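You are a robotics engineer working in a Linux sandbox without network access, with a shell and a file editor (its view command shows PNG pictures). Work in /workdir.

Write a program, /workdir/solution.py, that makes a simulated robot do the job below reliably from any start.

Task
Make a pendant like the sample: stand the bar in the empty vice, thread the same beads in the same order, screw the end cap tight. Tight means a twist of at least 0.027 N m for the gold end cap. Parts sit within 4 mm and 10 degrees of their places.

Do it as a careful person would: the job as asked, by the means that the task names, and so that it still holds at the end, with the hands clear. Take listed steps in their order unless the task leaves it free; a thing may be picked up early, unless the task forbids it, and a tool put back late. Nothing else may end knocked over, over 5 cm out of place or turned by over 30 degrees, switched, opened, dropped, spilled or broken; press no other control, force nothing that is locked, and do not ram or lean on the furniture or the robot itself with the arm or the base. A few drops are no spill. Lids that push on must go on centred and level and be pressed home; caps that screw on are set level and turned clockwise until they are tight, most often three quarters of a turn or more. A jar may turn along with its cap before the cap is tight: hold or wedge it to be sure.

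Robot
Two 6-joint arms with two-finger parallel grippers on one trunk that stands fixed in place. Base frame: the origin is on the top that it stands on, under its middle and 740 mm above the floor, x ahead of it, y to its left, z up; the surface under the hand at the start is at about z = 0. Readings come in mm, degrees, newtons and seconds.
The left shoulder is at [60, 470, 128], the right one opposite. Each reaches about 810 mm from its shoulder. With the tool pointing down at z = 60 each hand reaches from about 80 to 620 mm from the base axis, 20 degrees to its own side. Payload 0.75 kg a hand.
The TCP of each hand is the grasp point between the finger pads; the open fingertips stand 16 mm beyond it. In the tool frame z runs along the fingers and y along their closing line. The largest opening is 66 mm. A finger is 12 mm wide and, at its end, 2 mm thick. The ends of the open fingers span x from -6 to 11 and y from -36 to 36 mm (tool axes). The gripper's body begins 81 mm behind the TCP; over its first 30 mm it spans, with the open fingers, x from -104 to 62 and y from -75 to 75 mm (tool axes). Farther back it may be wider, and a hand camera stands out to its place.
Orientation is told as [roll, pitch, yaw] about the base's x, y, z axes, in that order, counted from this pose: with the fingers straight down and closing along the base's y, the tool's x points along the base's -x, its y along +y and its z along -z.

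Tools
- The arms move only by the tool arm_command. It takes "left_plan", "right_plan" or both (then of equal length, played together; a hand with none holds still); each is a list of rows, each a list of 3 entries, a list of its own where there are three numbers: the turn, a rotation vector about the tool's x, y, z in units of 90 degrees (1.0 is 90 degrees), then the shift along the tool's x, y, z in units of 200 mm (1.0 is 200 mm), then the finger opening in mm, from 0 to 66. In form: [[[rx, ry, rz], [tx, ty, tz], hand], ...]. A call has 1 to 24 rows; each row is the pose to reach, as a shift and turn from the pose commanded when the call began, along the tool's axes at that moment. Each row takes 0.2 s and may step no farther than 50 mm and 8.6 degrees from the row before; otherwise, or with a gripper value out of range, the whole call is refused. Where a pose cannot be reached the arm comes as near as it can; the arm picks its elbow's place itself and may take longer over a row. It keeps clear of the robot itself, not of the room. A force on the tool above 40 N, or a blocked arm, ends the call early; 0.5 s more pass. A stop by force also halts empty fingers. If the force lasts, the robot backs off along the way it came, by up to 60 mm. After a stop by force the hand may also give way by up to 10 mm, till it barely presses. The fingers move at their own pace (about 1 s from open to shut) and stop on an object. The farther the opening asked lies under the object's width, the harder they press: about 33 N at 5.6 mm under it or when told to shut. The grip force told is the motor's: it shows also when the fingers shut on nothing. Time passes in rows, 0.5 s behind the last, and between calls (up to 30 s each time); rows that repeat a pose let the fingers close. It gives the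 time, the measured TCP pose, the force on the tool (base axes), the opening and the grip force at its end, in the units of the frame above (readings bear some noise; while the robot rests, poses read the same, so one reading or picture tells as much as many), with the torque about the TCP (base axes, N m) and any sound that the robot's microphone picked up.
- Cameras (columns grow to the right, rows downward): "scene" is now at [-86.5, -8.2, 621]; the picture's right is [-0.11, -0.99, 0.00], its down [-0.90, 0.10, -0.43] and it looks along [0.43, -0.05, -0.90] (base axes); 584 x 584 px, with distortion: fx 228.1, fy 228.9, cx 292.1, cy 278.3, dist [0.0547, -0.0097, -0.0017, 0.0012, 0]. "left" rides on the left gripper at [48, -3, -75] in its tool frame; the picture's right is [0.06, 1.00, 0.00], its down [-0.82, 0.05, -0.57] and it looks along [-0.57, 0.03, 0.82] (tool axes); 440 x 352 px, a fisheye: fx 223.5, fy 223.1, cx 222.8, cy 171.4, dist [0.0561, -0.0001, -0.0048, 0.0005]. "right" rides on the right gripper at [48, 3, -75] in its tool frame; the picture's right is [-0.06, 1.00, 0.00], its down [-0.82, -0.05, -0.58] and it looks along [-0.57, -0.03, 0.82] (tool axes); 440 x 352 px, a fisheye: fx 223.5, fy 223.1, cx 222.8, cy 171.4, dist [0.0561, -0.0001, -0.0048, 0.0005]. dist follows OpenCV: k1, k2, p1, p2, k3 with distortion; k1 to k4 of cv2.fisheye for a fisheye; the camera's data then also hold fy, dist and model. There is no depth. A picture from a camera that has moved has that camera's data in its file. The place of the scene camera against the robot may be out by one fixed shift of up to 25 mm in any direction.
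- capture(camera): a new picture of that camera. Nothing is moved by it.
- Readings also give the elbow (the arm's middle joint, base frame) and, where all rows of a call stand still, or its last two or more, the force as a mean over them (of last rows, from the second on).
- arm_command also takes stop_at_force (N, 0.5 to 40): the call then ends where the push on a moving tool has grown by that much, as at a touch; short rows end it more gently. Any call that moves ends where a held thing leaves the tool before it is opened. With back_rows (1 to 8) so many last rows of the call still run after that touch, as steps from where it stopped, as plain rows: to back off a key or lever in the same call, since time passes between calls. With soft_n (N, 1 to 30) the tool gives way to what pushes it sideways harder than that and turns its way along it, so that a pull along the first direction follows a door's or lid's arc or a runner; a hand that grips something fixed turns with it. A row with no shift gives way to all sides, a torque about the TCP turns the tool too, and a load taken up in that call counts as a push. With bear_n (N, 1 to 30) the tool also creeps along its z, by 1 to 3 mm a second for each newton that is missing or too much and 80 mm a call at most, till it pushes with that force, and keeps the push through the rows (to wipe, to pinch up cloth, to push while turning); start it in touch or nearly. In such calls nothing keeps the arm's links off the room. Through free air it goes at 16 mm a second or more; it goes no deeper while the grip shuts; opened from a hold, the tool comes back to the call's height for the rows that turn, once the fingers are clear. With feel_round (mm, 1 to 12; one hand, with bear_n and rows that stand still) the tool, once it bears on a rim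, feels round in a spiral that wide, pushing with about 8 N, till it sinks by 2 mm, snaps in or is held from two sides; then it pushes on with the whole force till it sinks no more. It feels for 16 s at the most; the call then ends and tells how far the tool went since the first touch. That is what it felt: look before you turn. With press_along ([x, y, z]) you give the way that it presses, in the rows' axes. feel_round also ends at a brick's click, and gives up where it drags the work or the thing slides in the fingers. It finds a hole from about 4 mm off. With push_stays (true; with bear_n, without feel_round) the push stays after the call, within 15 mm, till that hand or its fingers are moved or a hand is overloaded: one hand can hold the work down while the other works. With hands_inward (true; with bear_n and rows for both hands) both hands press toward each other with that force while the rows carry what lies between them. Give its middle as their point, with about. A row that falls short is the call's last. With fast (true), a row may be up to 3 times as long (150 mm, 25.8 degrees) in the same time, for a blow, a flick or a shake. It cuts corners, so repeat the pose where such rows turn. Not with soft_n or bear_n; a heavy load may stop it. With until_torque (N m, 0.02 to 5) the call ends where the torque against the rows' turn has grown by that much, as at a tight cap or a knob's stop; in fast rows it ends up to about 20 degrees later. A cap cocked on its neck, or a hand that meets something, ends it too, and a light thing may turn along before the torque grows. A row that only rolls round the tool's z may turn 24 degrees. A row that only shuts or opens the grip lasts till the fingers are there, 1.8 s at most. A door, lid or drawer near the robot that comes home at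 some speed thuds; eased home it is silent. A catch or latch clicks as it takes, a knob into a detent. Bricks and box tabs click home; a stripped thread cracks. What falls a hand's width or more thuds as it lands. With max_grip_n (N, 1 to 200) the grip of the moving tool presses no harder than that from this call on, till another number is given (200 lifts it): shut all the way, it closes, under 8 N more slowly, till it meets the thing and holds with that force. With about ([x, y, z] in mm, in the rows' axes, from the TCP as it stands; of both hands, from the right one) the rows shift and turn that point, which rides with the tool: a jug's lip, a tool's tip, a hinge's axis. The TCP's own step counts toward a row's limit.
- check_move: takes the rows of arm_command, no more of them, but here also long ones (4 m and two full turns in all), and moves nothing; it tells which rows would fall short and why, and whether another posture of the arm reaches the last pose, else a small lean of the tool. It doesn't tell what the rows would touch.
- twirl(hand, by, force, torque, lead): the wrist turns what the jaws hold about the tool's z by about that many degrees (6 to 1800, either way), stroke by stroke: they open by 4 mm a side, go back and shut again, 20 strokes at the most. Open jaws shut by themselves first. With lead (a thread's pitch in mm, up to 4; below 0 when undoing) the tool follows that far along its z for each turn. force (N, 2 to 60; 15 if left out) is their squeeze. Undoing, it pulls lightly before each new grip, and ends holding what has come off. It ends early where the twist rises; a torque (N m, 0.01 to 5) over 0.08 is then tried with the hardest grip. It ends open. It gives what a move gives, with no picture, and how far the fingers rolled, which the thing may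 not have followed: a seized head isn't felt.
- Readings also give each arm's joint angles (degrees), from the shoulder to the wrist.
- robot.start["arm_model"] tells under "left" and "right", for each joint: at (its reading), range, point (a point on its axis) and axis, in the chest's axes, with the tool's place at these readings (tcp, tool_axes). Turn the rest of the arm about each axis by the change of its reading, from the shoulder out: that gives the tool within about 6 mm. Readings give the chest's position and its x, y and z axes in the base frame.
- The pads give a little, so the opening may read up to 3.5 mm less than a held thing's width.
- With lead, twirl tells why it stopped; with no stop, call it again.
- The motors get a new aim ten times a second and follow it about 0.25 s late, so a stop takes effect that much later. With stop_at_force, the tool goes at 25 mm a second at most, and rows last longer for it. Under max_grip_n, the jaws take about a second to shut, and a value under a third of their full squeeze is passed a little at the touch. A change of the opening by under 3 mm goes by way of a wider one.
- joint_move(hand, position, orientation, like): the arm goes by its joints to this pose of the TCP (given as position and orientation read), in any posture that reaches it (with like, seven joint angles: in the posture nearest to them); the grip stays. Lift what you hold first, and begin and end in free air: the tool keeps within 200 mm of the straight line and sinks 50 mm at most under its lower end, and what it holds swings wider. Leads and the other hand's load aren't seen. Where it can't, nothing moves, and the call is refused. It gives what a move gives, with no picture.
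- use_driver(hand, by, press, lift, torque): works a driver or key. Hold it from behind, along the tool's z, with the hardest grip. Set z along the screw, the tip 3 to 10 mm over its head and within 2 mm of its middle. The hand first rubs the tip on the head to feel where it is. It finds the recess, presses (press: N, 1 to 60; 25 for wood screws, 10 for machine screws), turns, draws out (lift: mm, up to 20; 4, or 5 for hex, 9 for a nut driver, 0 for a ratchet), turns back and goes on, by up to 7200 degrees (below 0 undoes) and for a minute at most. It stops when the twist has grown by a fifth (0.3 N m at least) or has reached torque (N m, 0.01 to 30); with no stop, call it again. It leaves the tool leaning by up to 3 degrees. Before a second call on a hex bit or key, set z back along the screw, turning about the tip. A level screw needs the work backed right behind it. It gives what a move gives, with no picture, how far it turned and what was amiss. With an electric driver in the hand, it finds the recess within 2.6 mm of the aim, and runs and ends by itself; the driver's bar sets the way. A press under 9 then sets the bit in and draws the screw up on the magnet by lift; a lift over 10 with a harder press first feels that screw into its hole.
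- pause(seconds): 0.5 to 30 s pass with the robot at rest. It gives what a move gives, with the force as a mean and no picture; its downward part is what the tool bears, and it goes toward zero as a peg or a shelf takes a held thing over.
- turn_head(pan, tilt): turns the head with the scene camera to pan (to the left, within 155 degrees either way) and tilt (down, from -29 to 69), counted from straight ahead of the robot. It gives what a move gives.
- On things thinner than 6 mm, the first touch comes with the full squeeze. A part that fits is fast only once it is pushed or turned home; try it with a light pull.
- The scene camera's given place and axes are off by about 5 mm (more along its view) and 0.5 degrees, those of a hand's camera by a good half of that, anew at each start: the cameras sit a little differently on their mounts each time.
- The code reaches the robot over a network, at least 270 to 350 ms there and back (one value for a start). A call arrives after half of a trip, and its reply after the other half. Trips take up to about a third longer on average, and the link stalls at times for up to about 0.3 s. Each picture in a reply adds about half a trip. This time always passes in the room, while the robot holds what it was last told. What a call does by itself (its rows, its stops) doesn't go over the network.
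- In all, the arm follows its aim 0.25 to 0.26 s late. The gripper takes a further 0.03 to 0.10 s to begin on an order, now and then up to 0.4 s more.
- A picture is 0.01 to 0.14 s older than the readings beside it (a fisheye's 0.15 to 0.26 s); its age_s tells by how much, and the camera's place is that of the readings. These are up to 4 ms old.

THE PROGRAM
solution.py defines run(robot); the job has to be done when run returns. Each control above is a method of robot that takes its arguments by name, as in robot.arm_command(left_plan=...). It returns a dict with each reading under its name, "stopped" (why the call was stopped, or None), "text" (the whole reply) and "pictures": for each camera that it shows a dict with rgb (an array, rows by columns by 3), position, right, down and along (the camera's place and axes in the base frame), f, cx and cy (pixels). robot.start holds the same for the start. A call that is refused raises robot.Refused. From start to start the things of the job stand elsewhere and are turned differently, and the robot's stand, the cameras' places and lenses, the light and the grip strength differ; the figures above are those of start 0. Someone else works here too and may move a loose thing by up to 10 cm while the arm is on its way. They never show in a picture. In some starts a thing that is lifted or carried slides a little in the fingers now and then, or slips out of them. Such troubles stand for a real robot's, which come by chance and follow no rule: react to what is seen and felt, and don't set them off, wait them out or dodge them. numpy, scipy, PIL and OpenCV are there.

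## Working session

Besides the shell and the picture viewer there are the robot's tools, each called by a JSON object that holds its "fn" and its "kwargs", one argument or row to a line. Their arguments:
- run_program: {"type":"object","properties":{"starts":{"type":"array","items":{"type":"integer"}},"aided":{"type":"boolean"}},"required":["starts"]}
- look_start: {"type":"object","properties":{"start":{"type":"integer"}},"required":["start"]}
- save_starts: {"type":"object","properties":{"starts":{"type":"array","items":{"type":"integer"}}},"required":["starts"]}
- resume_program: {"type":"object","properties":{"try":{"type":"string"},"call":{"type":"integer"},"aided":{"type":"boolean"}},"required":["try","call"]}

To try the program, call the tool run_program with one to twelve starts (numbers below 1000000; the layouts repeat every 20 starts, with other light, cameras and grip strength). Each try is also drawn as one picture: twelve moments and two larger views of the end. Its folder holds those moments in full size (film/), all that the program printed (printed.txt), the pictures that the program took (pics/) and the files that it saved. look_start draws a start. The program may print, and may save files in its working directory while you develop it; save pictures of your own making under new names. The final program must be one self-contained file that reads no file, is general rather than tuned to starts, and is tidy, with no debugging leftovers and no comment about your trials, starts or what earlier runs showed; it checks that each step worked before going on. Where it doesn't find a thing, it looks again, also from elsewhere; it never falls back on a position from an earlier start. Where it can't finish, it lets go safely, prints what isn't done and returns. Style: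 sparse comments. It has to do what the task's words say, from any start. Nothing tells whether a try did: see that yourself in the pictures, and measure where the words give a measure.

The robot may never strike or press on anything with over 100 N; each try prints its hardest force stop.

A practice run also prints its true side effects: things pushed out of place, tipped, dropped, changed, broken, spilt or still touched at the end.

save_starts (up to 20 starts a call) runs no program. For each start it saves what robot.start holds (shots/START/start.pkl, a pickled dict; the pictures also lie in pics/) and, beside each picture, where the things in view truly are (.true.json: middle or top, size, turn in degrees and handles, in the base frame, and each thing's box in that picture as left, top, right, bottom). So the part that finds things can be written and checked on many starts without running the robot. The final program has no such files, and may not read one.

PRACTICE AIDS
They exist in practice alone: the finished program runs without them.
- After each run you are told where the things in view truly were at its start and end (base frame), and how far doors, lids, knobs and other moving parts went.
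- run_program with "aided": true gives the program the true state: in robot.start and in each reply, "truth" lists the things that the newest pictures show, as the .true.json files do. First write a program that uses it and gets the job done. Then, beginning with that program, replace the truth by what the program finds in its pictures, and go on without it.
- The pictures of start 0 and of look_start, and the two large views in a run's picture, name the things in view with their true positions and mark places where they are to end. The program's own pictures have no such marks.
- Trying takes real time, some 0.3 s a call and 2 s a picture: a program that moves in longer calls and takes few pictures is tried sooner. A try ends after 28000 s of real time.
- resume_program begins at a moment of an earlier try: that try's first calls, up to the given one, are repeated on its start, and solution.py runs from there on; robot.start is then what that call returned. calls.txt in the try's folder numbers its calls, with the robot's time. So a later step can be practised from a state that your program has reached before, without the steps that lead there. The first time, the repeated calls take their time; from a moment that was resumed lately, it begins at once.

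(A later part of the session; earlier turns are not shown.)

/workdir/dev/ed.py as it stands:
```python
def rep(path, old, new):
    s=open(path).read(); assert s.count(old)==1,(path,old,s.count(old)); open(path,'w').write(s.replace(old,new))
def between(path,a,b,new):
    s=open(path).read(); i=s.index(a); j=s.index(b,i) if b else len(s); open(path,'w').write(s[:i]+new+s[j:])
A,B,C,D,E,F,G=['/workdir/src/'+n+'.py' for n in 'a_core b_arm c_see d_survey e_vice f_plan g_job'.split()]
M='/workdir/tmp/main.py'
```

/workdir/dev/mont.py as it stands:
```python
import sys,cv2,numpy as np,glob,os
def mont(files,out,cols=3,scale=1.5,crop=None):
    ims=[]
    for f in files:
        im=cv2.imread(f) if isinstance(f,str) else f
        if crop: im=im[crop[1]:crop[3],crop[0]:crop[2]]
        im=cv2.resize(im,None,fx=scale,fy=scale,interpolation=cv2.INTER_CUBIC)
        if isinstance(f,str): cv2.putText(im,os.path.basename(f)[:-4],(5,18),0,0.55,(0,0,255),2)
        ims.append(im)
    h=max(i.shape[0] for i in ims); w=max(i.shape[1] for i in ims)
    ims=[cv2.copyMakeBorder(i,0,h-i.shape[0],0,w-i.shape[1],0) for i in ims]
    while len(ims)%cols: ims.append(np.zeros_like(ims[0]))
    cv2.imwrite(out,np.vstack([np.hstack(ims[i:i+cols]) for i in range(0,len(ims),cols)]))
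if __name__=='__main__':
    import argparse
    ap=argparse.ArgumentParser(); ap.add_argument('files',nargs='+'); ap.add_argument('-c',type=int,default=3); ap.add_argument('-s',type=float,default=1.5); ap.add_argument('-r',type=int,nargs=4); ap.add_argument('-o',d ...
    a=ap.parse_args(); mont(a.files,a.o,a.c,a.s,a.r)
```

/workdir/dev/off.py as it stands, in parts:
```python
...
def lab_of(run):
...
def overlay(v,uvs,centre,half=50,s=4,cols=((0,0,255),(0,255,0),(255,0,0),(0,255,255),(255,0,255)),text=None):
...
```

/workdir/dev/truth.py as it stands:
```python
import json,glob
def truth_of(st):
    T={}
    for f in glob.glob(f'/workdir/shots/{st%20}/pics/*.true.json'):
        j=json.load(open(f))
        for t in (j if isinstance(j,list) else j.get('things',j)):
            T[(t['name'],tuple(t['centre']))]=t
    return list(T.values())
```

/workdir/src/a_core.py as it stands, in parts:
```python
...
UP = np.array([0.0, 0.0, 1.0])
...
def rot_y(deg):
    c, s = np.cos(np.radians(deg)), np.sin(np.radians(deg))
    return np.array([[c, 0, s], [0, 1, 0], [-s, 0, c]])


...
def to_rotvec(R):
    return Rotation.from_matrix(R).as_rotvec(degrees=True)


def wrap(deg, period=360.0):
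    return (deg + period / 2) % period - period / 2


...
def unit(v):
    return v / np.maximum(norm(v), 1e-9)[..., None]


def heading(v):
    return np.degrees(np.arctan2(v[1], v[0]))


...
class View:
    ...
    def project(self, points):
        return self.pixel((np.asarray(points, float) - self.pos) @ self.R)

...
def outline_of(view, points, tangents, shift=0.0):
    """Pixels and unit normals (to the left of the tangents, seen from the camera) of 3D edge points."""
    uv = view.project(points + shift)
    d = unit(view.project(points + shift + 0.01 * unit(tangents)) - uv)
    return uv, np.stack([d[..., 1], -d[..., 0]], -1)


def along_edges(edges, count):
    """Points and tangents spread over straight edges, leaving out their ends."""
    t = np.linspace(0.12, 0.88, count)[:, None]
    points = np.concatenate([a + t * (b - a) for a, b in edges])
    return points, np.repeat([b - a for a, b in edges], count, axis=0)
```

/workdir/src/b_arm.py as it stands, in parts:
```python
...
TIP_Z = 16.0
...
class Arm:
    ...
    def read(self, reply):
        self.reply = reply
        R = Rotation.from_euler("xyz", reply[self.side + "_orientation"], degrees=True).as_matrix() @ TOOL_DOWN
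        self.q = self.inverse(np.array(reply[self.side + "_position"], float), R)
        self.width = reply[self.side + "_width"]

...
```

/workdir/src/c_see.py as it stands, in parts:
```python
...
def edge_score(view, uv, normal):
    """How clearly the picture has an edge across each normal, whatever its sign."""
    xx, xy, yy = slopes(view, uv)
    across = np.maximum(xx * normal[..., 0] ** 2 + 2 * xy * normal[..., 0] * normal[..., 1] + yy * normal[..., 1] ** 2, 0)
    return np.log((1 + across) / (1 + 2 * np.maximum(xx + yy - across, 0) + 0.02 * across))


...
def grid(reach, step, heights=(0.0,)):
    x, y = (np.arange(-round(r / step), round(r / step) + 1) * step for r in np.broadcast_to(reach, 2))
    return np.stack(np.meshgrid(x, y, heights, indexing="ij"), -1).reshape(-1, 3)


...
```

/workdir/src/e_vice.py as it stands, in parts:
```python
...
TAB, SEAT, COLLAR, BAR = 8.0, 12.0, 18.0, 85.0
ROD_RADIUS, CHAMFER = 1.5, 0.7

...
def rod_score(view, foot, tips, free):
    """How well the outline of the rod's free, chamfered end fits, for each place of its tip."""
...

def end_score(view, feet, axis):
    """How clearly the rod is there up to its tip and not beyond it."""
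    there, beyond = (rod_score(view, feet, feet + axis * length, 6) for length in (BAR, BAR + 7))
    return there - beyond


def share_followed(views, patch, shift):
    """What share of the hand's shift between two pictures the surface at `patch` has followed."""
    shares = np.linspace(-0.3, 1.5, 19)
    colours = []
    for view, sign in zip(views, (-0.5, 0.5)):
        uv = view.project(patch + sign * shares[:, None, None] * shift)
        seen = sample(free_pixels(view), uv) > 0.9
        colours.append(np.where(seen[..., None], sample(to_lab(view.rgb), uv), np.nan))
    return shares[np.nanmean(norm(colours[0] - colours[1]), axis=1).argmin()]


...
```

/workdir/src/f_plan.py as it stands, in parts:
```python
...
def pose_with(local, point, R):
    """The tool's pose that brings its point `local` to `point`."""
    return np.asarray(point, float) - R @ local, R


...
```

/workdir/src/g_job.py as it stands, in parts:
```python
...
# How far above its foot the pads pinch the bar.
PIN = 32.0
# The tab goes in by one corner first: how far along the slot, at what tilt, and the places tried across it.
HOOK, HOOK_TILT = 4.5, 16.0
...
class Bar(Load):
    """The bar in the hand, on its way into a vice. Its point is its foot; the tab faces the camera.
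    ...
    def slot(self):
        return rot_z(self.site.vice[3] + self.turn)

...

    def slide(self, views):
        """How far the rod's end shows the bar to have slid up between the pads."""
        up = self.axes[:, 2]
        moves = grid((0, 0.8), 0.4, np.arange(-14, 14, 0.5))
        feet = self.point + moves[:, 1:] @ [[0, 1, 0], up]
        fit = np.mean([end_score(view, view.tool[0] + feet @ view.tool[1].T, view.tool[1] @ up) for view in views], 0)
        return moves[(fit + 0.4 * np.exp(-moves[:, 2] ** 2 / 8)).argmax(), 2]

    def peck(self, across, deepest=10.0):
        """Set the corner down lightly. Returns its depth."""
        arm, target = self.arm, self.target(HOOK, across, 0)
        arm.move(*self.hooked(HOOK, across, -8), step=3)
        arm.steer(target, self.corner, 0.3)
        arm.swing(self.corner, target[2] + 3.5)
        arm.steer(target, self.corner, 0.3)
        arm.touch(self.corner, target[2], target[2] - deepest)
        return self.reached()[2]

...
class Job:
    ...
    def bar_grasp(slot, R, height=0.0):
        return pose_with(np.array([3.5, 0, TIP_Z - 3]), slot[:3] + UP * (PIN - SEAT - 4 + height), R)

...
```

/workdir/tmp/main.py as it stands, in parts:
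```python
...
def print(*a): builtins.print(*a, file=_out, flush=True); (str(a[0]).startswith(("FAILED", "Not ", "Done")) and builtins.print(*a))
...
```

{"fn": "run_program", "kwargs": {
  "starts": [23,25,27,29,21,26,35,37],
  "aided": true
}}

```text
start 23: the program crashed; ended at 156 s after 63 calls; force stops 0; side effects: pendant bar is still touched; picture: runs/029_start23/film.png
truly, at the start (base frame, mm): bead vice middle [174.0, 138.0, 24.0], turned 159.0 degrees; pendant bar middle [269.0, 183.0, 57.0], turned 180.0 degrees; silver spacer bead middle [189.0, 34.0, 16.0], turned -152.0 degrees; teal drum bead middle [199.0, -79.0, 18.0], turned -141.0 degrees; purple drum bead middle [293.0, 110.0, 18.0], turned 83.0 degrees; orange drum bead middle [272.0, -125.0, 6.0], turned -6.0 degrees; blue drum bead middle [439.0, -38.0, 6.0], turned 114.0 degrees; silver spacer bead middle [404.0, -9.0, 4.0], turned -177.0 degrees; gold end cap middle [261.0, 124.0, 18.0], turned 104.0 degrees; pink drum bead middle [229.0, -50.0, 18.0], turned 90.0 degrees; green drum bead middle [181.0, -6.0, 18.0], turned 90.0 degrees; beading board middle [229.0, 110.0, 13.0], turned 90.0 degrees; sample pendant middle [190.0, 245.0, 64.0], turned 90.0 degrees
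truly, at the end (base frame, mm): bead vice middle [174.0, 138.0, 24.0], turned 159.0 degrees; pendant bar middle [162.0, 128.0, 79.0], turned 156.0 degrees; silver spacer bead middle [189.0, 34.0, 16.0], turned -152.0 degrees; teal drum bead middle [199.0, -79.0, 18.0], turned -141.0 degrees; purple drum bead middle [293.0, 110.0, 18.0], turned 83.0 degrees; orange drum bead middle [272.0, -125.0, 6.0], turned -6.0 degrees; blue drum bead middle [439.0, -38.0, 6.0], turned 114.0 degrees; silver spacer bead middle [404.0, -9.0, 4.0], turned -177.0 degrees; gold end cap middle [261.0, 124.0, 18.0], turned 104.0 degrees; beading board middle [229.0, 110.0, 13.0], turned 90.0 degrees; sample pendant middle [190.0, 245.0, 64.0], turned 90.0 degrees; green drum bead middle [181.0, -6.0, 18.0], turned 90.0 degrees; pink drum bead middle [229.0, -50.0, 18.0], turned 90.0 degrees
Traceback (most recent call last):
  File "solution.py", line 1981, in run
    try: job.run()
         ~~~~~~~^^
  File "solution.py", line 2038, in bar_only
    self.set_bar(self.take_bar())
    ~~~~~~~~~~~~^^^^^^^^^^^^^^^^^
  File "solution.py", line 1567, in set_bar
    top = bar.peck(-8)
  File "solution.py", line 1963, in g
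    r = f(self, *a, **k); hook(self, r, *a, **k); return r
                          ~~~~^^^^^^^^^^^^^^^^^^
  File "solution.py", line 2028, in _
    def _(bar, r, across): print("  peck", STATE["calls"], across, bar.reached(), "way", bar.end, bar.side, np.array(bar.arm.reply[bar.arm.side + "_wrist_force"]))
                                                                                         ^^^^^^^
AttributeError: 'Bar' object has no attribute 'end'

start 25: the program crashed; ended at 154 s after 66 calls; force stops 0; side effects: pendant bar is still touched; picture: runs/029_start25/film.png
truly, at the start (base frame, mm): bead vice middle [170.0, -50.0, 24.0], turned 1.0 degrees; pendant bar middle [219.0, 83.0, 57.0], turned 180.0 degrees; silver spacer bead middle [15.0, -138.0, 4.0], turned -62.0 degrees; teal drum bead middle [139.0, 270.0, 6.0], turned -138.0 degrees; purple drum bead middle [363.0, -63.0, 6.0], turned 116.0 degrees; orange drum bead middle [344.0, 119.0, 6.0], turned 45.0 degrees; blue drum bead middle [244.0, 174.0, 18.0], turned 115.0 degrees; silver spacer bead middle [295.0, 17.0, 4.0], turned 38.0 degrees; gold end cap middle [169.0, -120.0, 18.0], turned 110.0 degrees; beading board middle [179.0, 10.0, 13.0], turned 90.0 degrees; pink drum bead middle [179.0, -150.0, 18.0], turned 90.0 degrees; sample pendant middle [140.0, 145.0, 64.0], turned 90.0 degrees; green drum bead middle [131.0, -106.0, 18.0], turned 90.0 degrees
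truly, at the end (base frame, mm): bead vice middle [170.0, -50.0, 24.0], turned 1.0 degrees; pendant bar middle [163.0, -43.0, 79.0], turned -178.0 degrees; silver spacer bead middle [15.0, -138.0, 4.0], turned -62.0 degrees; teal drum bead middle [139.0, 270.0, 6.0], turned -138.0 degrees; purple drum bead middle [363.0, -63.0, 6.0], turned 116.0 degrees; orange drum bead middle [344.0, 119.0, 6.0], turned 45.0 degrees; blue drum bead middle [244.0, 174.0, 18.0], turned 115.0 degrees; silver spacer bead middle [295.0, 17.0, 4.0], turned 38.0 degrees; gold end cap middle [169.0, -120.0, 18.0], turned 110.0 degrees; beading board middle [179.0, 10.0, 13.0], turned 90.0 degrees; green drum bead middle [131.0, -106.0, 18.0], turned 90.0 degrees; pink drum bead middle [179.0, -150.0, 18.0], turned 90.0 degrees; sample pendant middle [140.0, 145.0, 64.0], turned 90.0 degrees
Traceback (most recent call last):
  File "solution.py", line 1981, in run
    try: job.run()
         ~~~~~~~^^
  File "solution.py", line 2038, in bar_only
    self.set_bar(self.take_bar())
    ~~~~~~~~~~~~^^^^^^^^^^^^^^^^^
  File "solution.py", line 1567, in set_bar
    top = bar.peck(-8)
  File "solution.py", line 1963, in g
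    r = f(self, *a, **k); hook(self, r, *a, **k); return r
                          ~~~~^^^^^^^^^^^^^^^^^^
  File "solution.py", line 2028, in _
    def _(bar, r, across): print("  peck", STATE["calls"], across, bar.reached(), "way", bar.end, bar.side, np.array(bar.arm.reply[bar.arm.side + "_wrist_force"]))
                                                                                         ^^^^^^^
AttributeError: 'Bar' object has no attribute 'end'

start 27: the program crashed; ended at 183 s after 76 calls; force stops 0; side effects: pendant bar is still touched; picture: runs/029_start27/film.png
truly, at the start (base frame, mm): bead vice middle [279.0, 274.0, 18.0], turned 68.0 degrees; pendant bar middle [256.0, 131.0, 57.0], turned -180.0 degrees; silver spacer bead middle [282.0, -173.0, 4.0], turned 133.0 degrees; teal drum bead middle [359.0, 146.0, 6.0], turned -115.0 degrees; purple drum bead middle [235.0, 163.0, 18.0], turned 22.0 degrees; orange drum bead middle [439.0, -82.0, 6.0], turned 111.0 degrees; blue drum bead middle [65.0, -71.0, 6.0], turned 37.0 degrees; silver spacer bead middle [326.0, 8.0, 4.0], turned 140.0 degrees; gold end cap middle [285.0, -91.0, 18.0], turned -70.0 degrees; pink drum bead middle [218.0, -102.0, 18.0], turned 90.0 degrees; green drum bead middle [169.0, -59.0, 18.0], turned 90.0 degrees; beading board middle [217.0, 58.0, 13.0], turned 90.0 degrees; sample pendant middle [177.0, 193.0, 64.0], turned 90.0 degrees
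truly, at the end (base frame, mm): bead vice middle [324.0, 329.0, 12.0], turned 77.0 degrees; pendant bar middle [340.0, 333.0, 66.0], turned -93.0 degrees; silver spacer bead middle [282.0, -173.0, 4.0], turned 133.0 degrees; teal drum bead middle [359.0, 146.0, 6.0], turned -115.0 degrees; purple drum bead middle [235.0, 163.0, 18.0], turned 22.0 degrees; orange drum bead middle [439.0, -82.0, 6.0], turned 111.0 degrees; blue drum bead middle [65.0, -71.0, 6.0], turned 37.0 degrees; silver spacer bead middle [326.0, 8.0, 4.0], turned 140.0 degrees; gold end cap middle [285.0, -91.0, 18.0], turned -70.0 degrees; sample pendant middle [177.0, 193.0, 64.0], turned 90.0 degrees; beading board middle [217.0, 58.0, 13.0], turned 90.0 degrees; pink drum bead middle [218.0, -102.0, 18.0], turned 90.0 degrees; green drum bead middle [169.0, -59.0, 18.0], turned 90.0 degrees
Traceback (most recent call last):
  File "solution.py", line 1981, in run
    try: job.run()
         ~~~~~~~^^
  File "solution.py", line 2038, in bar_only
    self.set_bar(self.take_bar())
    ~~~~~~~~~~~~^^^^^^^^^^^^^^^^^
  File "solution.py", line 1567, in set_bar
    top = bar.peck(-8)
  File "solution.py", line 1963, in g
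    r = f(self, *a, **k); hook(self, r, *a, **k); return r
                          ~~~~^^^^^^^^^^^^^^^^^^
  File "solution.py", line 2028, in _
    def _(bar, r, across): print("  peck", STATE["calls"], across, bar.reached(), "way", bar.end, bar.side, np.array(bar.arm.reply[bar.arm.side + "_wrist_force"]))
                                                                                         ^^^^^^^
AttributeError: 'Bar' object has no attribute 'end'

start 29: the program crashed; ended at 157 s after 66 calls; force stops 0; side effects: pendant bar is still touched; picture: runs/029_start29/film.png
truly, at the start (base frame, mm): bead vice middle [147.0, -136.0, 12.0], turned 137.0 degrees; pendant bar middle [219.0, 183.0, 57.0], turned 180.0 degrees; silver spacer bead middle [297.0, 31.0, 4.0], turned 20.0 degrees; teal drum bead middle [119.0, 146.0, 18.0], turned 158.0 degrees; purple drum bead middle [333.0, 120.0, 6.0], turned -136.0 degrees; orange drum bead middle [250.0, 175.0, 18.0], turned -63.0 degrees; blue drum bead middle [222.0, -30.0, 18.0], turned -85.0 degrees; silver spacer bead middle [290.0, 210.0, 4.0], turned -142.0 degrees; gold end cap middle [187.0, 70.0, 18.0], turned -139.0 degrees; beading board middle [179.0, 110.0, 13.0], turned 90.0 degrees; pink drum bead middle [179.0, -50.0, 18.0], turned 90.0 degrees; green drum bead middle [131.0, -6.0, 18.0], turned 90.0 degrees; sample pendant middle [140.0, 245.0, 64.0], turned 90.0 degrees
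truly, at the end (base frame, mm): bead vice middle [147.0, -136.0, 12.0], turned 137.0 degrees; pendant bar middle [144.0, -122.0, 67.0], turned 133.0 degrees; teal drum bead middle [119.0, 146.0, 18.0], turned 158.0 degrees; purple drum bead middle [333.0, 120.0, 6.0], turned -136.0 degrees; orange drum bead middle [250.0, 175.0, 18.0], turned -63.0 degrees; blue drum bead middle [222.0, -30.0, 18.0], turned -85.0 degrees; silver spacer bead middle [290.0, 210.0, 4.0], turned -142.0 degrees; gold end cap middle [187.0, 70.0, 18.0], turned -139.0 degrees; pink drum bead middle [179.0, -50.0, 18.0], turned 90.0 degrees; green drum bead middle [131.0, -6.0, 18.0], turned 90.0 degrees; beading board middle [179.0, 110.0, 13.0], turned 90.0 degrees; sample pendant middle [140.0, 245.0, 64.0], turned 90.0 degrees
Traceback (most recent call last):
  File "solution.py", line 1981, in run
    try: job.run()
         ~~~~~~~^^
  File "solution.py", line 2038, in bar_only
    self.set_bar(self.take_bar())
    ~~~~~~~~~~~~^^^^^^^^^^^^^^^^^
  File "solution.py", line 1567, in set_bar
    top = bar.peck(-8)
  File "solution.py", line 1963, in g
    r = f(self, *a, **k); hook(self, r, *a, **k); return r
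                          ~~~~^^^^^^^^^^^^^^^^^^
  File "solution.py", line 2028, in _
    def _(bar, r, across): print("  peck", STATE["calls"], across, bar.reached(), "way", bar.end, bar.side, np.array(bar.arm.reply[bar.arm.side + "_wrist_force"]))
                                                                                         ^^^^^^^
AttributeError: 'Bar' object has no attribute 'end'

start 21: the program crashed; ended at 162 s after 62 calls; force stops 0; side effects: pendant bar is still touched; picture: runs/029_start21/film.png
truly, at the start (base frame, mm): bead vice middle [183.0, -182.0, 12.0], turned -89.0 degrees; pendant bar middle [269.0, 133.0, 57.0], turned -180.0 degrees; silver spacer bead middle [159.0, 44.0, 16.0], turned 0.0 degrees; teal drum bead middle [350.0, 42.0, 6.0], turned -32.0 degrees; purple drum bead middle [154.0, 1.0, 18.0], turned 143.0 degrees; orange drum bead middle [324.0, -22.0, 6.0], turned -175.0 degrees; blue drum bead middle [440.0, -97.0, 6.0], turned -151.0 degrees; silver spacer bead middle [89.0, -53.0, 4.0], turned 83.0 degrees; gold end cap middle [302.0, -98.0, 18.0], turned 74.0 degrees; beading board middle [229.0, 60.0, 13.0], turned 90.0 degrees; pink drum bead middle [229.0, -100.0, 18.0], turned 90.0 degrees; green drum bead middle [181.0, -56.0, 18.0], turned 90.0 degrees; sample pendant middle [190.0, 195.0, 64.0], turned 90.0 degrees
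truly, at the end (base frame, mm): bead vice middle [183.0, -182.0, 12.0], turned -88.0 degrees; pendant bar middle [192.0, -189.0, 67.0], turned 88.0 degrees; silver spacer bead middle [159.0, 44.0, 16.0], turned 0.0 degrees; teal drum bead middle [350.0, 42.0, 6.0], turned -32.0 degrees; purple drum bead middle [154.0, 1.0, 18.0], turned 143.0 degrees; orange drum bead middle [324.0, -22.0, 6.0], turned -175.0 degrees; blue drum bead middle [440.0, -97.0, 6.0], turned -151.0 degrees; gold end cap middle [302.0, -98.0, 18.0], turned 74.0 degrees; pink drum bead middle [229.0, -100.0, 18.0], turned 90.0 degrees; green drum bead middle [181.0, -56.0, 18.0], turned 90.0 degrees; beading board middle [229.0, 60.0, 13.0], turned 90.0 degrees; sample pendant middle [190.0, 195.0, 64.0], turned 90.0 degrees
Traceback (most recent call last):
  File "solution.py", line 1981, in run
    try: job.run()
         ~~~~~~~^^
  File "solution.py", line 2038, in bar_only
    self.set_bar(self.take_bar())
    ~~~~~~~~~~~~^^^^^^^^^^^^^^^^^
  File "solution.py", line 1567, in set_bar
    top = bar.peck(-8)
  File "solution.py", line 1963, in g
    r = f(self, *a, **k); hook(self, r, *a, **k); return r
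                          ~~~~^^^^^^^^^^^^^^^^^^
  File "solution.py", line 2028, in _
    def _(bar, r, across): print("  peck", STATE["calls"], across, bar.reached(), "way", bar.end, bar.side, np.array(bar.arm.reply[bar.arm.side + "_wrist_force"]))
                                                                                         ^^^^^^^
AttributeError: 'Bar' object has no attribute 'end'

start 26: the program crashed; ended at 166 s after 69 calls; force stops 0; side effects: pendant bar is still touched; picture: runs/029_start26/film.png
truly, at the start (base frame, mm): bead vice middle [102.0, -219.0, 12.0], turned 165.0 degrees; pendant bar middle [269.0, 33.0, 57.0], turned 180.0 degrees; silver spacer bead middle [274.0, -150.0, 16.0], turned 77.0 degrees; teal drum bead middle [426.0, -69.0, 6.0], turned -13.0 degrees; purple drum bead middle [291.0, -45.0, 18.0], turned 88.0 degrees; orange drum bead middle [107.0, -157.0, 6.0], turned 147.0 degrees; blue drum bead middle [221.0, 187.0, 6.0], turned 18.0 degrees; silver spacer bead middle [85.0, -108.0, 4.0], turned -85.0 degrees; gold end cap middle [307.0, -97.0, 18.0], turned 73.0 degrees; sample pendant middle [190.0, 95.0, 64.0], turned 90.0 degrees; beading board middle [229.0, -40.0, 13.0], turned 90.0 degrees; green drum bead middle [181.0, -156.0, 18.0], turned 90.0 degrees; pink drum bead middle [229.0, -200.0, 18.0], turned 90.0 degrees
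truly, at the end (base frame, mm): bead vice middle [102.0, -219.0, 12.0], turned 166.0 degrees; pendant bar middle [114.0, -213.0, 67.0], turned 165.0 degrees; silver spacer bead middle [274.0, -150.0, 16.0], turned 77.0 degrees; teal drum bead middle [426.0, -69.0, 6.0], turned -13.0 degrees; purple drum bead middle [291.0, -45.0, 18.0], turned 88.0 degrees; orange drum bead middle [107.0, -157.0, 6.0], turned 147.0 degrees; blue drum bead middle [221.0, 187.0, 6.0], turned 18.0 degrees; silver spacer bead middle [85.0, -108.0, 4.0], turned -85.0 degrees; green drum bead middle [181.0, -156.0, 18.0], turned 90.0 degrees; pink drum bead middle [229.0, -200.0, 18.0], turned 90.0 degrees; beading board middle [229.0, -40.0, 13.0], turned 90.0 degrees; sample pendant middle [190.0, 95.0, 64.0], turned 90.0 degrees
Traceback (most recent call last):
  File "solution.py", line 1981, in run
    try: job.run()
         ~~~~~~~^^
  File "solution.py", line 2038, in bar_only
    self.set_bar(self.take_bar())
    ~~~~~~~~~~~~^^^^^^^^^^^^^^^^^
  File "solution.py", line 1567, in set_bar
    top = bar.peck(-8)
  File "solution.py", line 1963, in g
    r = f(self, *a, **k); hook(self, r, *a, **k); return r
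                          ~~~~^^^^^^^^^^^^^^^^^^
  File "solution.py", line 2028, in _
    def _(bar, r, across): print("  peck", STATE["calls"], across, bar.reached(), "way", bar.end, bar.side, np.array(bar.arm.reply[bar.arm.side + "_wrist_force"]))
                                                                                         ^^^^^^^
AttributeError: 'Bar' object has no attribute 'end'

start 35: the program crashed; ended at 163 s after 65 calls; force stops 0; side effects: pendant bar is still touched; picture: runs/029_start35/film.png
truly, at the start (base frame, mm): bead vice middle [309.0, 72.0, 24.0], turned 136.0 degrees; pendant bar middle [240.0, -43.0, 57.0], turned 1.0 degrees; silver spacer bead middle [148.0, 30.0, 4.0], turned -20.0 degrees; teal drum bead middle [309.0, 196.0, 18.0], turned 137.0 degrees; purple drum bead middle [171.0, 112.0, 6.0], turned -125.0 degrees; orange drum bead middle [262.0, -83.0, 18.0], turned -68.0 degrees; blue drum bead middle [240.0, -155.0, 18.0], turned 39.0 degrees; silver spacer bead middle [162.0, 233.0, 4.0], turned 83.0 degrees; gold end cap middle [152.0, -62.0, 6.0], turned -150.0 degrees; sample pendant middle [320.0, -103.0, 64.0], turned -89.0 degrees; green drum bead middle [324.0, 148.0, 18.0], turned -89.0 degrees; pink drum bead middle [275.0, 191.0, 18.0], turned -89.0 degrees; beading board middle [278.0, 31.0, 13.0], turned -89.0 degrees
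truly, at the end (base frame, mm): bead vice middle [309.0, 72.0, 24.0], turned 136.0 degrees; pendant bar middle [324.0, 76.0, 79.0], turned -53.0 degrees; silver spacer bead middle [148.0, 30.0, 4.0], turned -20.0 degrees; teal drum bead middle [309.0, 196.0, 18.0], turned 137.0 degrees; purple drum bead middle [171.0, 112.0, 6.0], turned -125.0 degrees; orange drum bead middle [262.0, -83.0, 18.0], turned -68.0 degrees; blue drum bead middle [240.0, -155.0, 18.0], turned 39.0 degrees; silver spacer bead middle [162.0, 233.0, 4.0], turned 83.0 degrees; gold end cap middle [152.0, -62.0, 6.0], turned -150.0 degrees; beading board middle [278.0, 31.0, 13.0], turned -89.0 degrees; green drum bead middle [324.0, 148.0, 18.0], turned -89.0 degrees; pink drum bead middle [275.0, 191.0, 18.0], turned -89.0 degrees; sample pendant middle [320.0, -103.0, 64.0], turned -89.0 degrees
Traceback (most recent call last):
  File "solution.py", line 1981, in run
    try: job.run()
         ~~~~~~~^^
  File "solution.py", line 2038, in bar_only
    self.set_bar(self.take_bar())
    ~~~~~~~~~~~~^^^^^^^^^^^^^^^^^
  File "solution.py", line 1567, in set_bar
    top = bar.peck(-8)
  File "solution.py", line 1963, in g
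    r = f(self, *a, **k); hook(self, r, *a, **k); return r
                          ~~~~^^^^^^^^^^^^^^^^^^
  File "solution.py", line 2028, in _
    def _(bar, r, across): print("  peck", STATE["calls"], across, bar.reached(), "way", bar.end, bar.side, np.array(bar.arm.reply[bar.arm.side + "_wrist_force"]))
                                                                                         ^^^^^^^
AttributeError: 'Bar' object has no attribute 'end'

start 37: the program crashed; ended at 161 s after 71 calls; force stops 0; side effects: pendant bar is still touched; picture: runs/029_start37/film.png
truly, at the start (base frame, mm): bead vice middle [236.0, 197.0, 12.0], turned -129.0 degrees; pendant bar middle [249.0, 44.0, 57.0], turned -179.0 degrees; silver spacer bead middle [349.0, -144.0, 4.0], turned 89.0 degrees; teal drum bead middle [344.0, -85.0, 6.0], turned -114.0 degrees; purple drum bead middle [154.0, 26.0, 18.0], turned 42.0 degrees; orange drum bead middle [393.0, 56.0, 6.0], turned 92.0 degrees; silver spacer bead middle [224.0, 109.0, 16.0], turned -92.0 degrees; gold end cap middle [143.0, -178.0, 18.0], turned -51.0 degrees; beading board middle [210.0, -30.0, 13.0], turned 91.0 degrees; pink drum bead middle [213.0, -190.0, 18.0], turned 91.0 degrees; green drum bead middle [164.0, -147.0, 18.0], turned 91.0 degrees; sample pendant middle [169.0, 104.0, 64.0], turned 91.0 degrees
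truly, at the end (base frame, mm): bead vice middle [236.0, 197.0, 12.0], turned -129.0 degrees; pendant bar middle [251.0, 195.0, 66.0], turned -121.0 degrees; teal drum bead middle [344.0, -85.0, 6.0], turned -114.0 degrees; purple drum bead middle [154.0, 26.0, 18.0], turned 42.0 degrees; orange drum bead middle [393.0, 56.0, 6.0], turned 92.0 degrees; blue drum bead middle [473.0, 56.0, 6.0], turned -127.0 degrees; silver spacer bead middle [224.0, 109.0, 16.0], turned -92.0 degrees; gold end cap middle [143.0, -178.0, 18.0], turned -51.0 degrees; sample pendant middle [169.0, 104.0, 64.0], turned 91.0 degrees; beading board middle [210.0, -30.0, 13.0], turned 91.0 degrees; pink drum bead middle [213.0, -190.0, 18.0], turned 91.0 degrees; green drum bead middle [164.0, -147.0, 18.0], turned 91.0 degrees
Traceback (most recent call last):
  File "solution.py", line 1981, in run
    try: job.run()
         ~~~~~~~^^
  File "solution.py", line 2038, in bar_only
    self.set_bar(self.take_bar())
    ~~~~~~~~~~~~^^^^^^^^^^^^^^^^^
  File "solution.py", line 1567, in set_bar
    top = bar.peck(-8)
  File "solution.py", line 1963, in g
    r = f(self, *a, **k); hook(self, r, *a, **k); return r
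                          ~~~~^^^^^^^^^^^^^^^^^^
  File "solution.py", line 2028, in _
    def _(bar, r, across): print("  peck", STATE["calls"], across, bar.reached(), "way", bar.end, bar.side, np.array(bar.arm.reply[bar.arm.side + "_wrist_force"]))
                                                                                         ^^^^^^^
AttributeError: 'Bar' object has no attribute 'end'
```

```bash
cd /workdir; for s in 23 25 27 29 21 26 35 37; do echo == $s; grep -v "^parts\|^stations\|^vice\|^Done" runs/029_start$s/out.txt | cut -c1-170 | head -24; done
```

```text
== 23
bar plan left 90 lean 10
  grip take_bar 1.8 28.0
  slide 20 0.5 [161 126  94] y159 t17 [174.82 131.71  35.95 -21.22]
    sw 3.5>2.8 2.0>1.4 0.2>0.9 -1.0>0.8 -2.2>0.8
== 25
bar plan right 90 lean 10
  grip take_bar 1.7 27.8
  slide 20 -2.0 [162 -42  90] y-178 t16 [169.1  -50.6   34.36   1.68]
    sw 3.5>5.0 3.4>4.7 2.2>1.0 -0.2>0.9 -1.4>0.6 -2.6>0.6
== 27
bar plan left -90 lean 10
  grip take_bar 1.7 29.2
  slide 25 1.5 [343 329  80] y-101 t16 [327.38 324.09  24.1   76.29]
    sw 3.5>2.8 1.6>1.8 0.4>1.5 -0.8>1.5 -2.0>1.2
== 29
bar plan right -90 lean 28
  grip take_bar 1.5 33.4
  slide 20 0.0 [ 137 -125   79] y132 t16 [ 139.61 -135.41   24.16  136.82]
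    sw 3.5>2.9 1.6>0.9 -0.3>0.4 -1.5>0.4 -2.7>0.6
== 21
bar plan right 90 lean 20
  grip take_bar 1.9 21.2
  slide 20 0.0 [ 187 -193   80] y91 t16 [ 179.4  -181.79   23.29   91.43]
    sw 3.5>2.4 1.7>0.3 -0.9>0.2 -2.1>0.1 -3.3>-0.6
== 26
bar plan right 90 lean 10
  grip take_bar 1.7 31.3
  slide 20 -3.5 [ 117 -215   79] y166 t17 [ 107.49 -220.12   22.47  -13.72]
    sw 3.5>3.9 2.8>2.1 0.9>1.7 -0.3>1.6 -1.5>1.7
== 35
bar plan right 90 lean 10
  grip take_bar 1.6 32.7
  slide 20 1.0 [328  72  87] y-48 t16 [312.22  69.57  34.81 135.09]
    sw 3.5>2.8 1.6>-0.2 -1.4>-0.4 -2.6>-0.5 -3.8>-0.5
== 37
bar plan left -90 lean 10
  grip take_bar 1.9 24.0
  slide 20 0.5 [245 195  79] y-130 t16 [230.7  194.6   23.33  50.52]
    sw 3.5>4.2 2.5>2.2 1.0>0.8 -0.4>0.6 -1.6>0.5 -2.8>0.3
```

```bash
cd /workdir && cat > tmp/t1.py <<'EOF'
exec(open('dev/off.py').read())
ims=[]
for st in (23,25,27,29,21,26,35,37):
    arms,views,conv=lab_of(f'029_start{st}')
    for v in views[-3:]:
        ims.append(overlay(v,[],np.array([222,105]),half=44,s=3,text=f'{st}'))
mont(ims,'/workdir/tmp/m.png',6,1)
EOF
python3 tmp/t1.py
```

```text
(no output)
```

View /workdir/tmp/m.png

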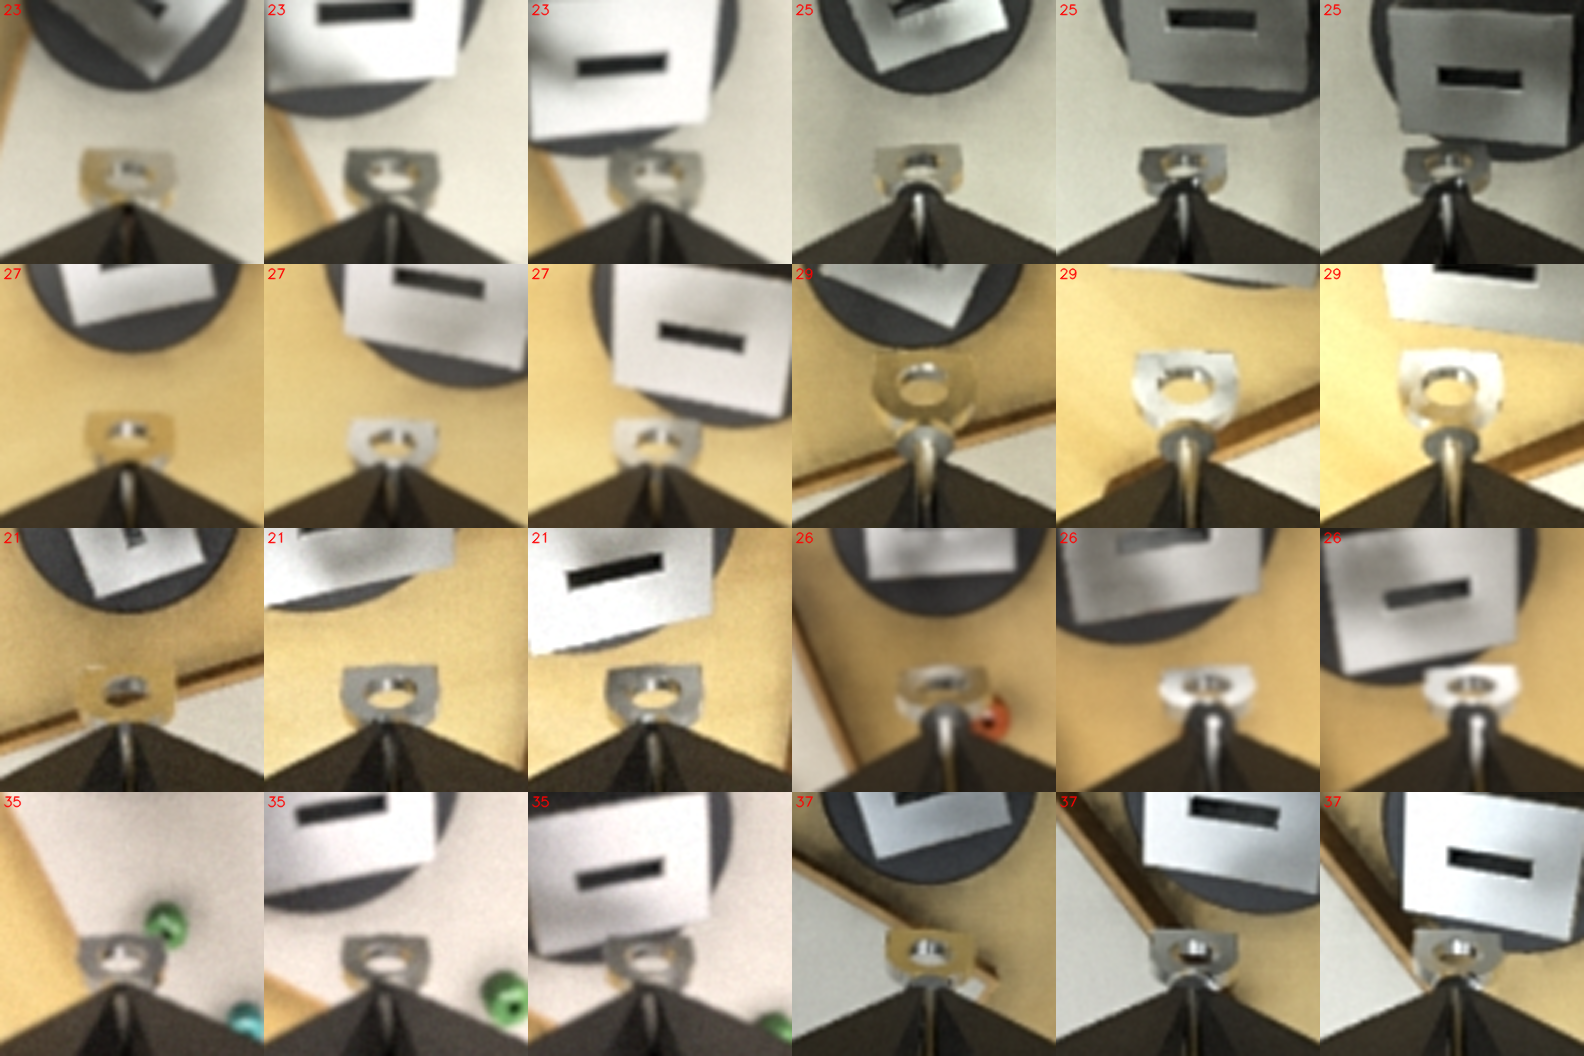

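```bash
cd /workdir && cat > tmp/e1.py <<'EOF'
exec(open('dev/ed.py').read())
between(E,'def end_score','def share_followed','''def end_score(view, feet, ups):
    """How clearly the rod is there up to its tip and not beyond it."""
    there, beyond = (rod_score(view, feet, feet + ups * length, 6) for length in (BAR, BAR + 7))
    return there - beyond


def tab_score(view, feet, axes):
    """How well the face of the tab, a D with a hole, fits for each place of the bar's foot with its axes."""
    corners = np.array([[-TAB, 0, TAB], [-TAB, 0, 0], [0, 0, 0], [TAB, 0, 0], [TAB, 0, TAB]])
    points, tangents = along_edges([(corners[k], corners[k + 1]) for k in (0, 1, 2, 3)], 6)
    for radius, turns in ((TAB, np.r_[10:50:12, 134:180:12]), (EYE, np.arange(0, 360, 30))):
        out = np.array([rot_y(-turn)[:, 0] for turn in turns])
        points, tangents = np.r_[points, UP * TAB + radius * out], np.r_[tangents, np.cross(out, [0, 1, 0])]
    turned = axes.swapaxes(1, 2)
    return edge_score(view, *outline_of(view, feet[:, None] + (points + [0, ROD_RADIUS, 0]) @ turned, tangents @ turned)).mean(1)


''')
rep(E,"ROD_RADIUS, CHAMFER = 1.5, 0.7","ROD_RADIUS, CHAMFER, EYE = 1.5, 0.7, 4.0")
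between(G,'    def slide(self','    def peck(self','''    def see(self, views, doubt):
        """Follow the bar's slide, swivel and twist between the pads; `doubt` is that of its foot's height (mm)."""
        start, plumb = self.point * [1, 0, 1], self.axes[:, 2]
        sight = unit((start - self.arm.cam_pos) * [1, 0, 1])

        def improve(shifts, swivels, twists):
            feet = self.point + shifts
            axes = (Rotation.from_euler("y", swivels[:, None], degrees=True).as_matrix() @ self.axes
                    @ Rotation.from_euler("z", twists[:, None], degrees=True).as_matrix())
            ups = axes[..., 2]
            pinch = feet[:, 0] + ups[:, 0] * (PINCH[2] - feet[:, 2]) / ups[:, 2] - PINCH[0]
            fit = -0.02 * (((feet - start) @ plumb / doubt) ** 2 + (pinch / 4) ** 2 + feet[:, 1] ** 2)
            for view in views:
                p, R = view.tool
                fit += tab_score(view, p + feet @ R.T, R @ axes) / len(views)
                if not twists.any():
                    fit += 0.5 * end_score(view, p + feet @ R.T, ups @ R.T) / len(views)
            self.point, self.axes = feet[fit.argmax()], axes[fit.argmax()]
            return fit.max()

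        ahead = np.cross(plumb, [0, 1, 0])
        for reach, step in ((12, 0.5), (1.5, 0.15)):
            moves = grid((reach, 0.8), step, np.linspace(-1, 1, 17) * (5 + 2 * reach))
            fit = improve(moves[:, :2] @ [ahead, [0, 1, 0]], np.degrees(moves[:, 0] / PIN), moves[:, 2])
            if reach > 2:
                moves = grid((3 * doubt, 20), (doubt / 3, 0.7))
                improve(moves[:, :1] * sight, moves[:, 1], moves[:, 2])
        return fit

    def slide(self, view):
        """How far the rod's end shows the bar to have slid up between the pads."""
        p, R = view.tool
        moves = grid((4, 0.8), (2, 0.4), np.arange(-4, 14, 0.5))
        fit = end_score(view, p + (self.point + moves @ self.axes[:, [1, 0, 2]].T) @ R.T, R @ self.axes[:, 2])
        return moves[(fit + 0.4 * np.exp(-moves[:, 2] ** 2 / 8)).argmax(), 2]

''')
rep(C,'''    x, y = (np.arange(-round(r / step), round(r / step) + 1) * step for r in np.broadcast_to(reach, 2))''','''    x, y = (np.arange(-round(r / s), round(r / s) + 1) * s for r, s in np.broadcast(reach * np.ones(2), step))''')
rep(G,'''PIN = 32.0
''','''PIN, PINCH = 32.0, np.array([3.0, 0.0, 9.0])
''')
rep(G,"return pose_with(np.array([3.5, 0, TIP_Z - 3]), slot[:3] + UP * (PIN - SEAT - 4 + height), R)","return pose_with(PINCH, slot[:3] + UP * (PIN - SEAT + height), R)")
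EOF
python3 tmp/e1.py
cat > tmp/t1.py <<'EOF'
exec(open('dev/off.py').read())
import time
ims=[]
def model_uv(v,b):
    p,R=v.tool; t=np.radians(np.arange(0,360,20)); 
    P=np.r_[np.c_[4*np.cos(t),0*t+1.5,8+4*np.sin(t)],[[x,1.5,0] for x in range(-8,9,2)],[[s*8,1.5,z] for s in(-1,1) for z in (3,6,8)],[[s,0,85] for s in (-1.5,0,1.5)]]
    return v.project(p+(b.point+P@b.axes.T)@R.T)
for st in (23,25,27,29,21,26,35,37):
    arms,views,conv=lab_of(f'029_start{st}')
    N=[n for n in pickle.load(open(f'runs/029_start{st}/log.pkl','rb'))['notes'] if n['what']=='bar'][-1]
    for vs in (views[-2:],views[-1:],views[-3:-2]):
        b=Bar.__new__(Bar); b.arm=views[-1].arm; b.point=N['point'].copy(); b.axes=N['axes'].copy()
        t=time.time(); fit=b.see(vs,2.5); v=vs[-1]; p,R=v.tool
        T=[t for t in v.truth if t['name']=='pendant bar'][0]
        W=R@b.axes
        print(st,N['point'],b.point,to_rotvec(N['axes'].T@b.axes).round(1),round(fit,2),'err',(R.T@(p+R@(b.point+42.5*b.axes[:,2])-conv(T['centre']))).round(1),round(wrap(heading(W[:,0])-T['yaw'],180)),round(np.degrees(np.arccos(W[2,2]))-T['tilt']),round(time.time()-t,1))
        if len(vs)==2:
            uv=model_uv(v,b); ims+= [overlay(v,[uv],uv[:18].mean(0),half=26,s=5,text=f'{st}'),overlay(v,[uv],uv[-1],half=26,s=5)]
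mont(ims,'/workdir/tmp/m.png',6,1)
EOF
python3 tmp/t1.py
```

```text
23 [ 8.05  0.   39.89] [ 6.31  0.2  41.67] [ 2.1 -0.   0.6] 1.29 err [-1.9  1.7  1.3] 1 -1 0.7
23 [ 8.05  0.   39.89] [ 5.74  0.35 40.3 ] [ 2.8 -0.2  7.3] 0.93 err [-3.   1.8 -0. ] 8 -1 0.3
23 [ 8.05  0.   39.89] [ 7.49  0.3  38.52] [-0.7  0.   2. ] 0.96 err [ 1.9  0.1 -3.1] 2 -4 0.3
25 [ 7.57  0.   40.56] [ 5.68 -0.3  42.36] [-2.4  0.   0. ] 1.17 err [0.8 2.  1.4] 0 0 0.5
25 [ 7.57  0.   40.56] [ 3.32 -0.65 44.99] [-0.3 -0.  -9.9] 0.97 err [-3.1  1.6  4.3] -11 0 0.2
25 [ 7.57  0.   40.56] [ 6.09 -0.5  40.82] [-8.3 -0.1 -1. ] 1.17 err [ 5.8  1.1 -0.8] -1 -5 0.3
27 [ 7.61  0.   39.38] [ 6.5   0.5  38.11] [-0.2  0.   2. ] 1.22 err [ 2.2 -0.7 -3.7] -1 0 0.5
27 [ 7.61  0.   39.38] [ 6.5   0.5  38.11] [-0.2  0.   2. ] 0.97 err [ 2.2 -0.7 -3.7] -1 0 0.2
27 [ 7.61  0.   39.38] [ 6.18  0.35 42.57] [-3.3  0.1  3.6] 0.87 err [ 3.  -0.5  1.9] 3 -6 0.3
29 [17.83  0.   34.4 ] [19.1   0.2  33.71] [-5.1 -0.2 -4.6] 1.65 err [ 0.9 -0.2 -1.4] 0 1 0.5
29 [17.83  0.   34.4 ] [18.97  0.35 33.78] [-8.9 -0.3 -4.6] 1.53 err [ 3.3 -0.  -2.4] 0 2 0.3
29 [17.83  0.   34.4 ] [18.57  0.95 36.74] [-14.9  -0.4  -3.9] 0.64 err [ 7.3  0.6 -1.4] 1 -14 0.3
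21 [10.24  0.   38.56] [ 8.12 -0.5  39.31] [-0.5 -0.  -1. ] 1.73 err [-3.5  0.8  1.4] -1 0 0.5
21 [10.24  0.   38.56] [ 8.12 -0.35 39.31] [-0.5 -0.  -1. ] 1.77 err [-3.5  0.9  1.4] -1 0 0.2
21 [10.24  0.   38.56] [ 8.29 -0.35 39.95] [-1.1  0.   4. ] 0.65 err [-2.4 -0.6  1.6] 4 3 0.3
26 [ 7.91  0.   39.83] [ 7.33  0.7  42.88] [-2.5 -0.  -1. ] 1.8 err [-1.5 -0.4  2.3] -1 -1 0.5
26 [ 7.91  0.   39.83] [ 6.92  1.   44.42] [-0.1  0.   1. ] 1.88 err [-3.6 -0.1  4.1] 1 -1 0.2
26 [ 7.91  0.   39.83] [ 7.43  0.8  42.86] [-0.9  0.   2.9] 0.73 err [-3.1 -0.5  2.8] 3 3 0.3
35 [ 8.58  0.   40.36] [ 5.48  0.15 43.87] [ 6.1  0.1 -2.3] 1.28 err [-2.1 -0.2  4.3] 1 1 0.5
35 [ 8.58  0.   40.36] [ 3.86  0.   44.16] [ 5.3  0.3 -6.6] 0.79 err [-3.1 -0.4  4.4] -4 1 0.2
35 [ 8.58  0.   40.36] [ 4.42 -0.45 44.8 ] [ 5.4  0.3 -5.6] 1.1 err [-2.9  0.3  5.1] -2 -3 0.3
37 [ 7.91  0.   40.54] [ 9.03 -0.3  38.13] [-0.2  0.  -0. ] 1.31 err [ 1.6  0.2 -3.2] 0 0 0.5
37 [ 7.91  0.   40.54] [ 9.76 -0.35 35.79] [-3.8  0.   1. ] 1.12 err [ 5.   0.2 -5.9] 1 0 0.2
37 [ 7.91  0.   40.54] [ 8.75 -0.15 38.91] [ 0.5  0.  -2. ] 1.23 err [ 1.1  0.4 -2. ] -3 -2 0.3
```

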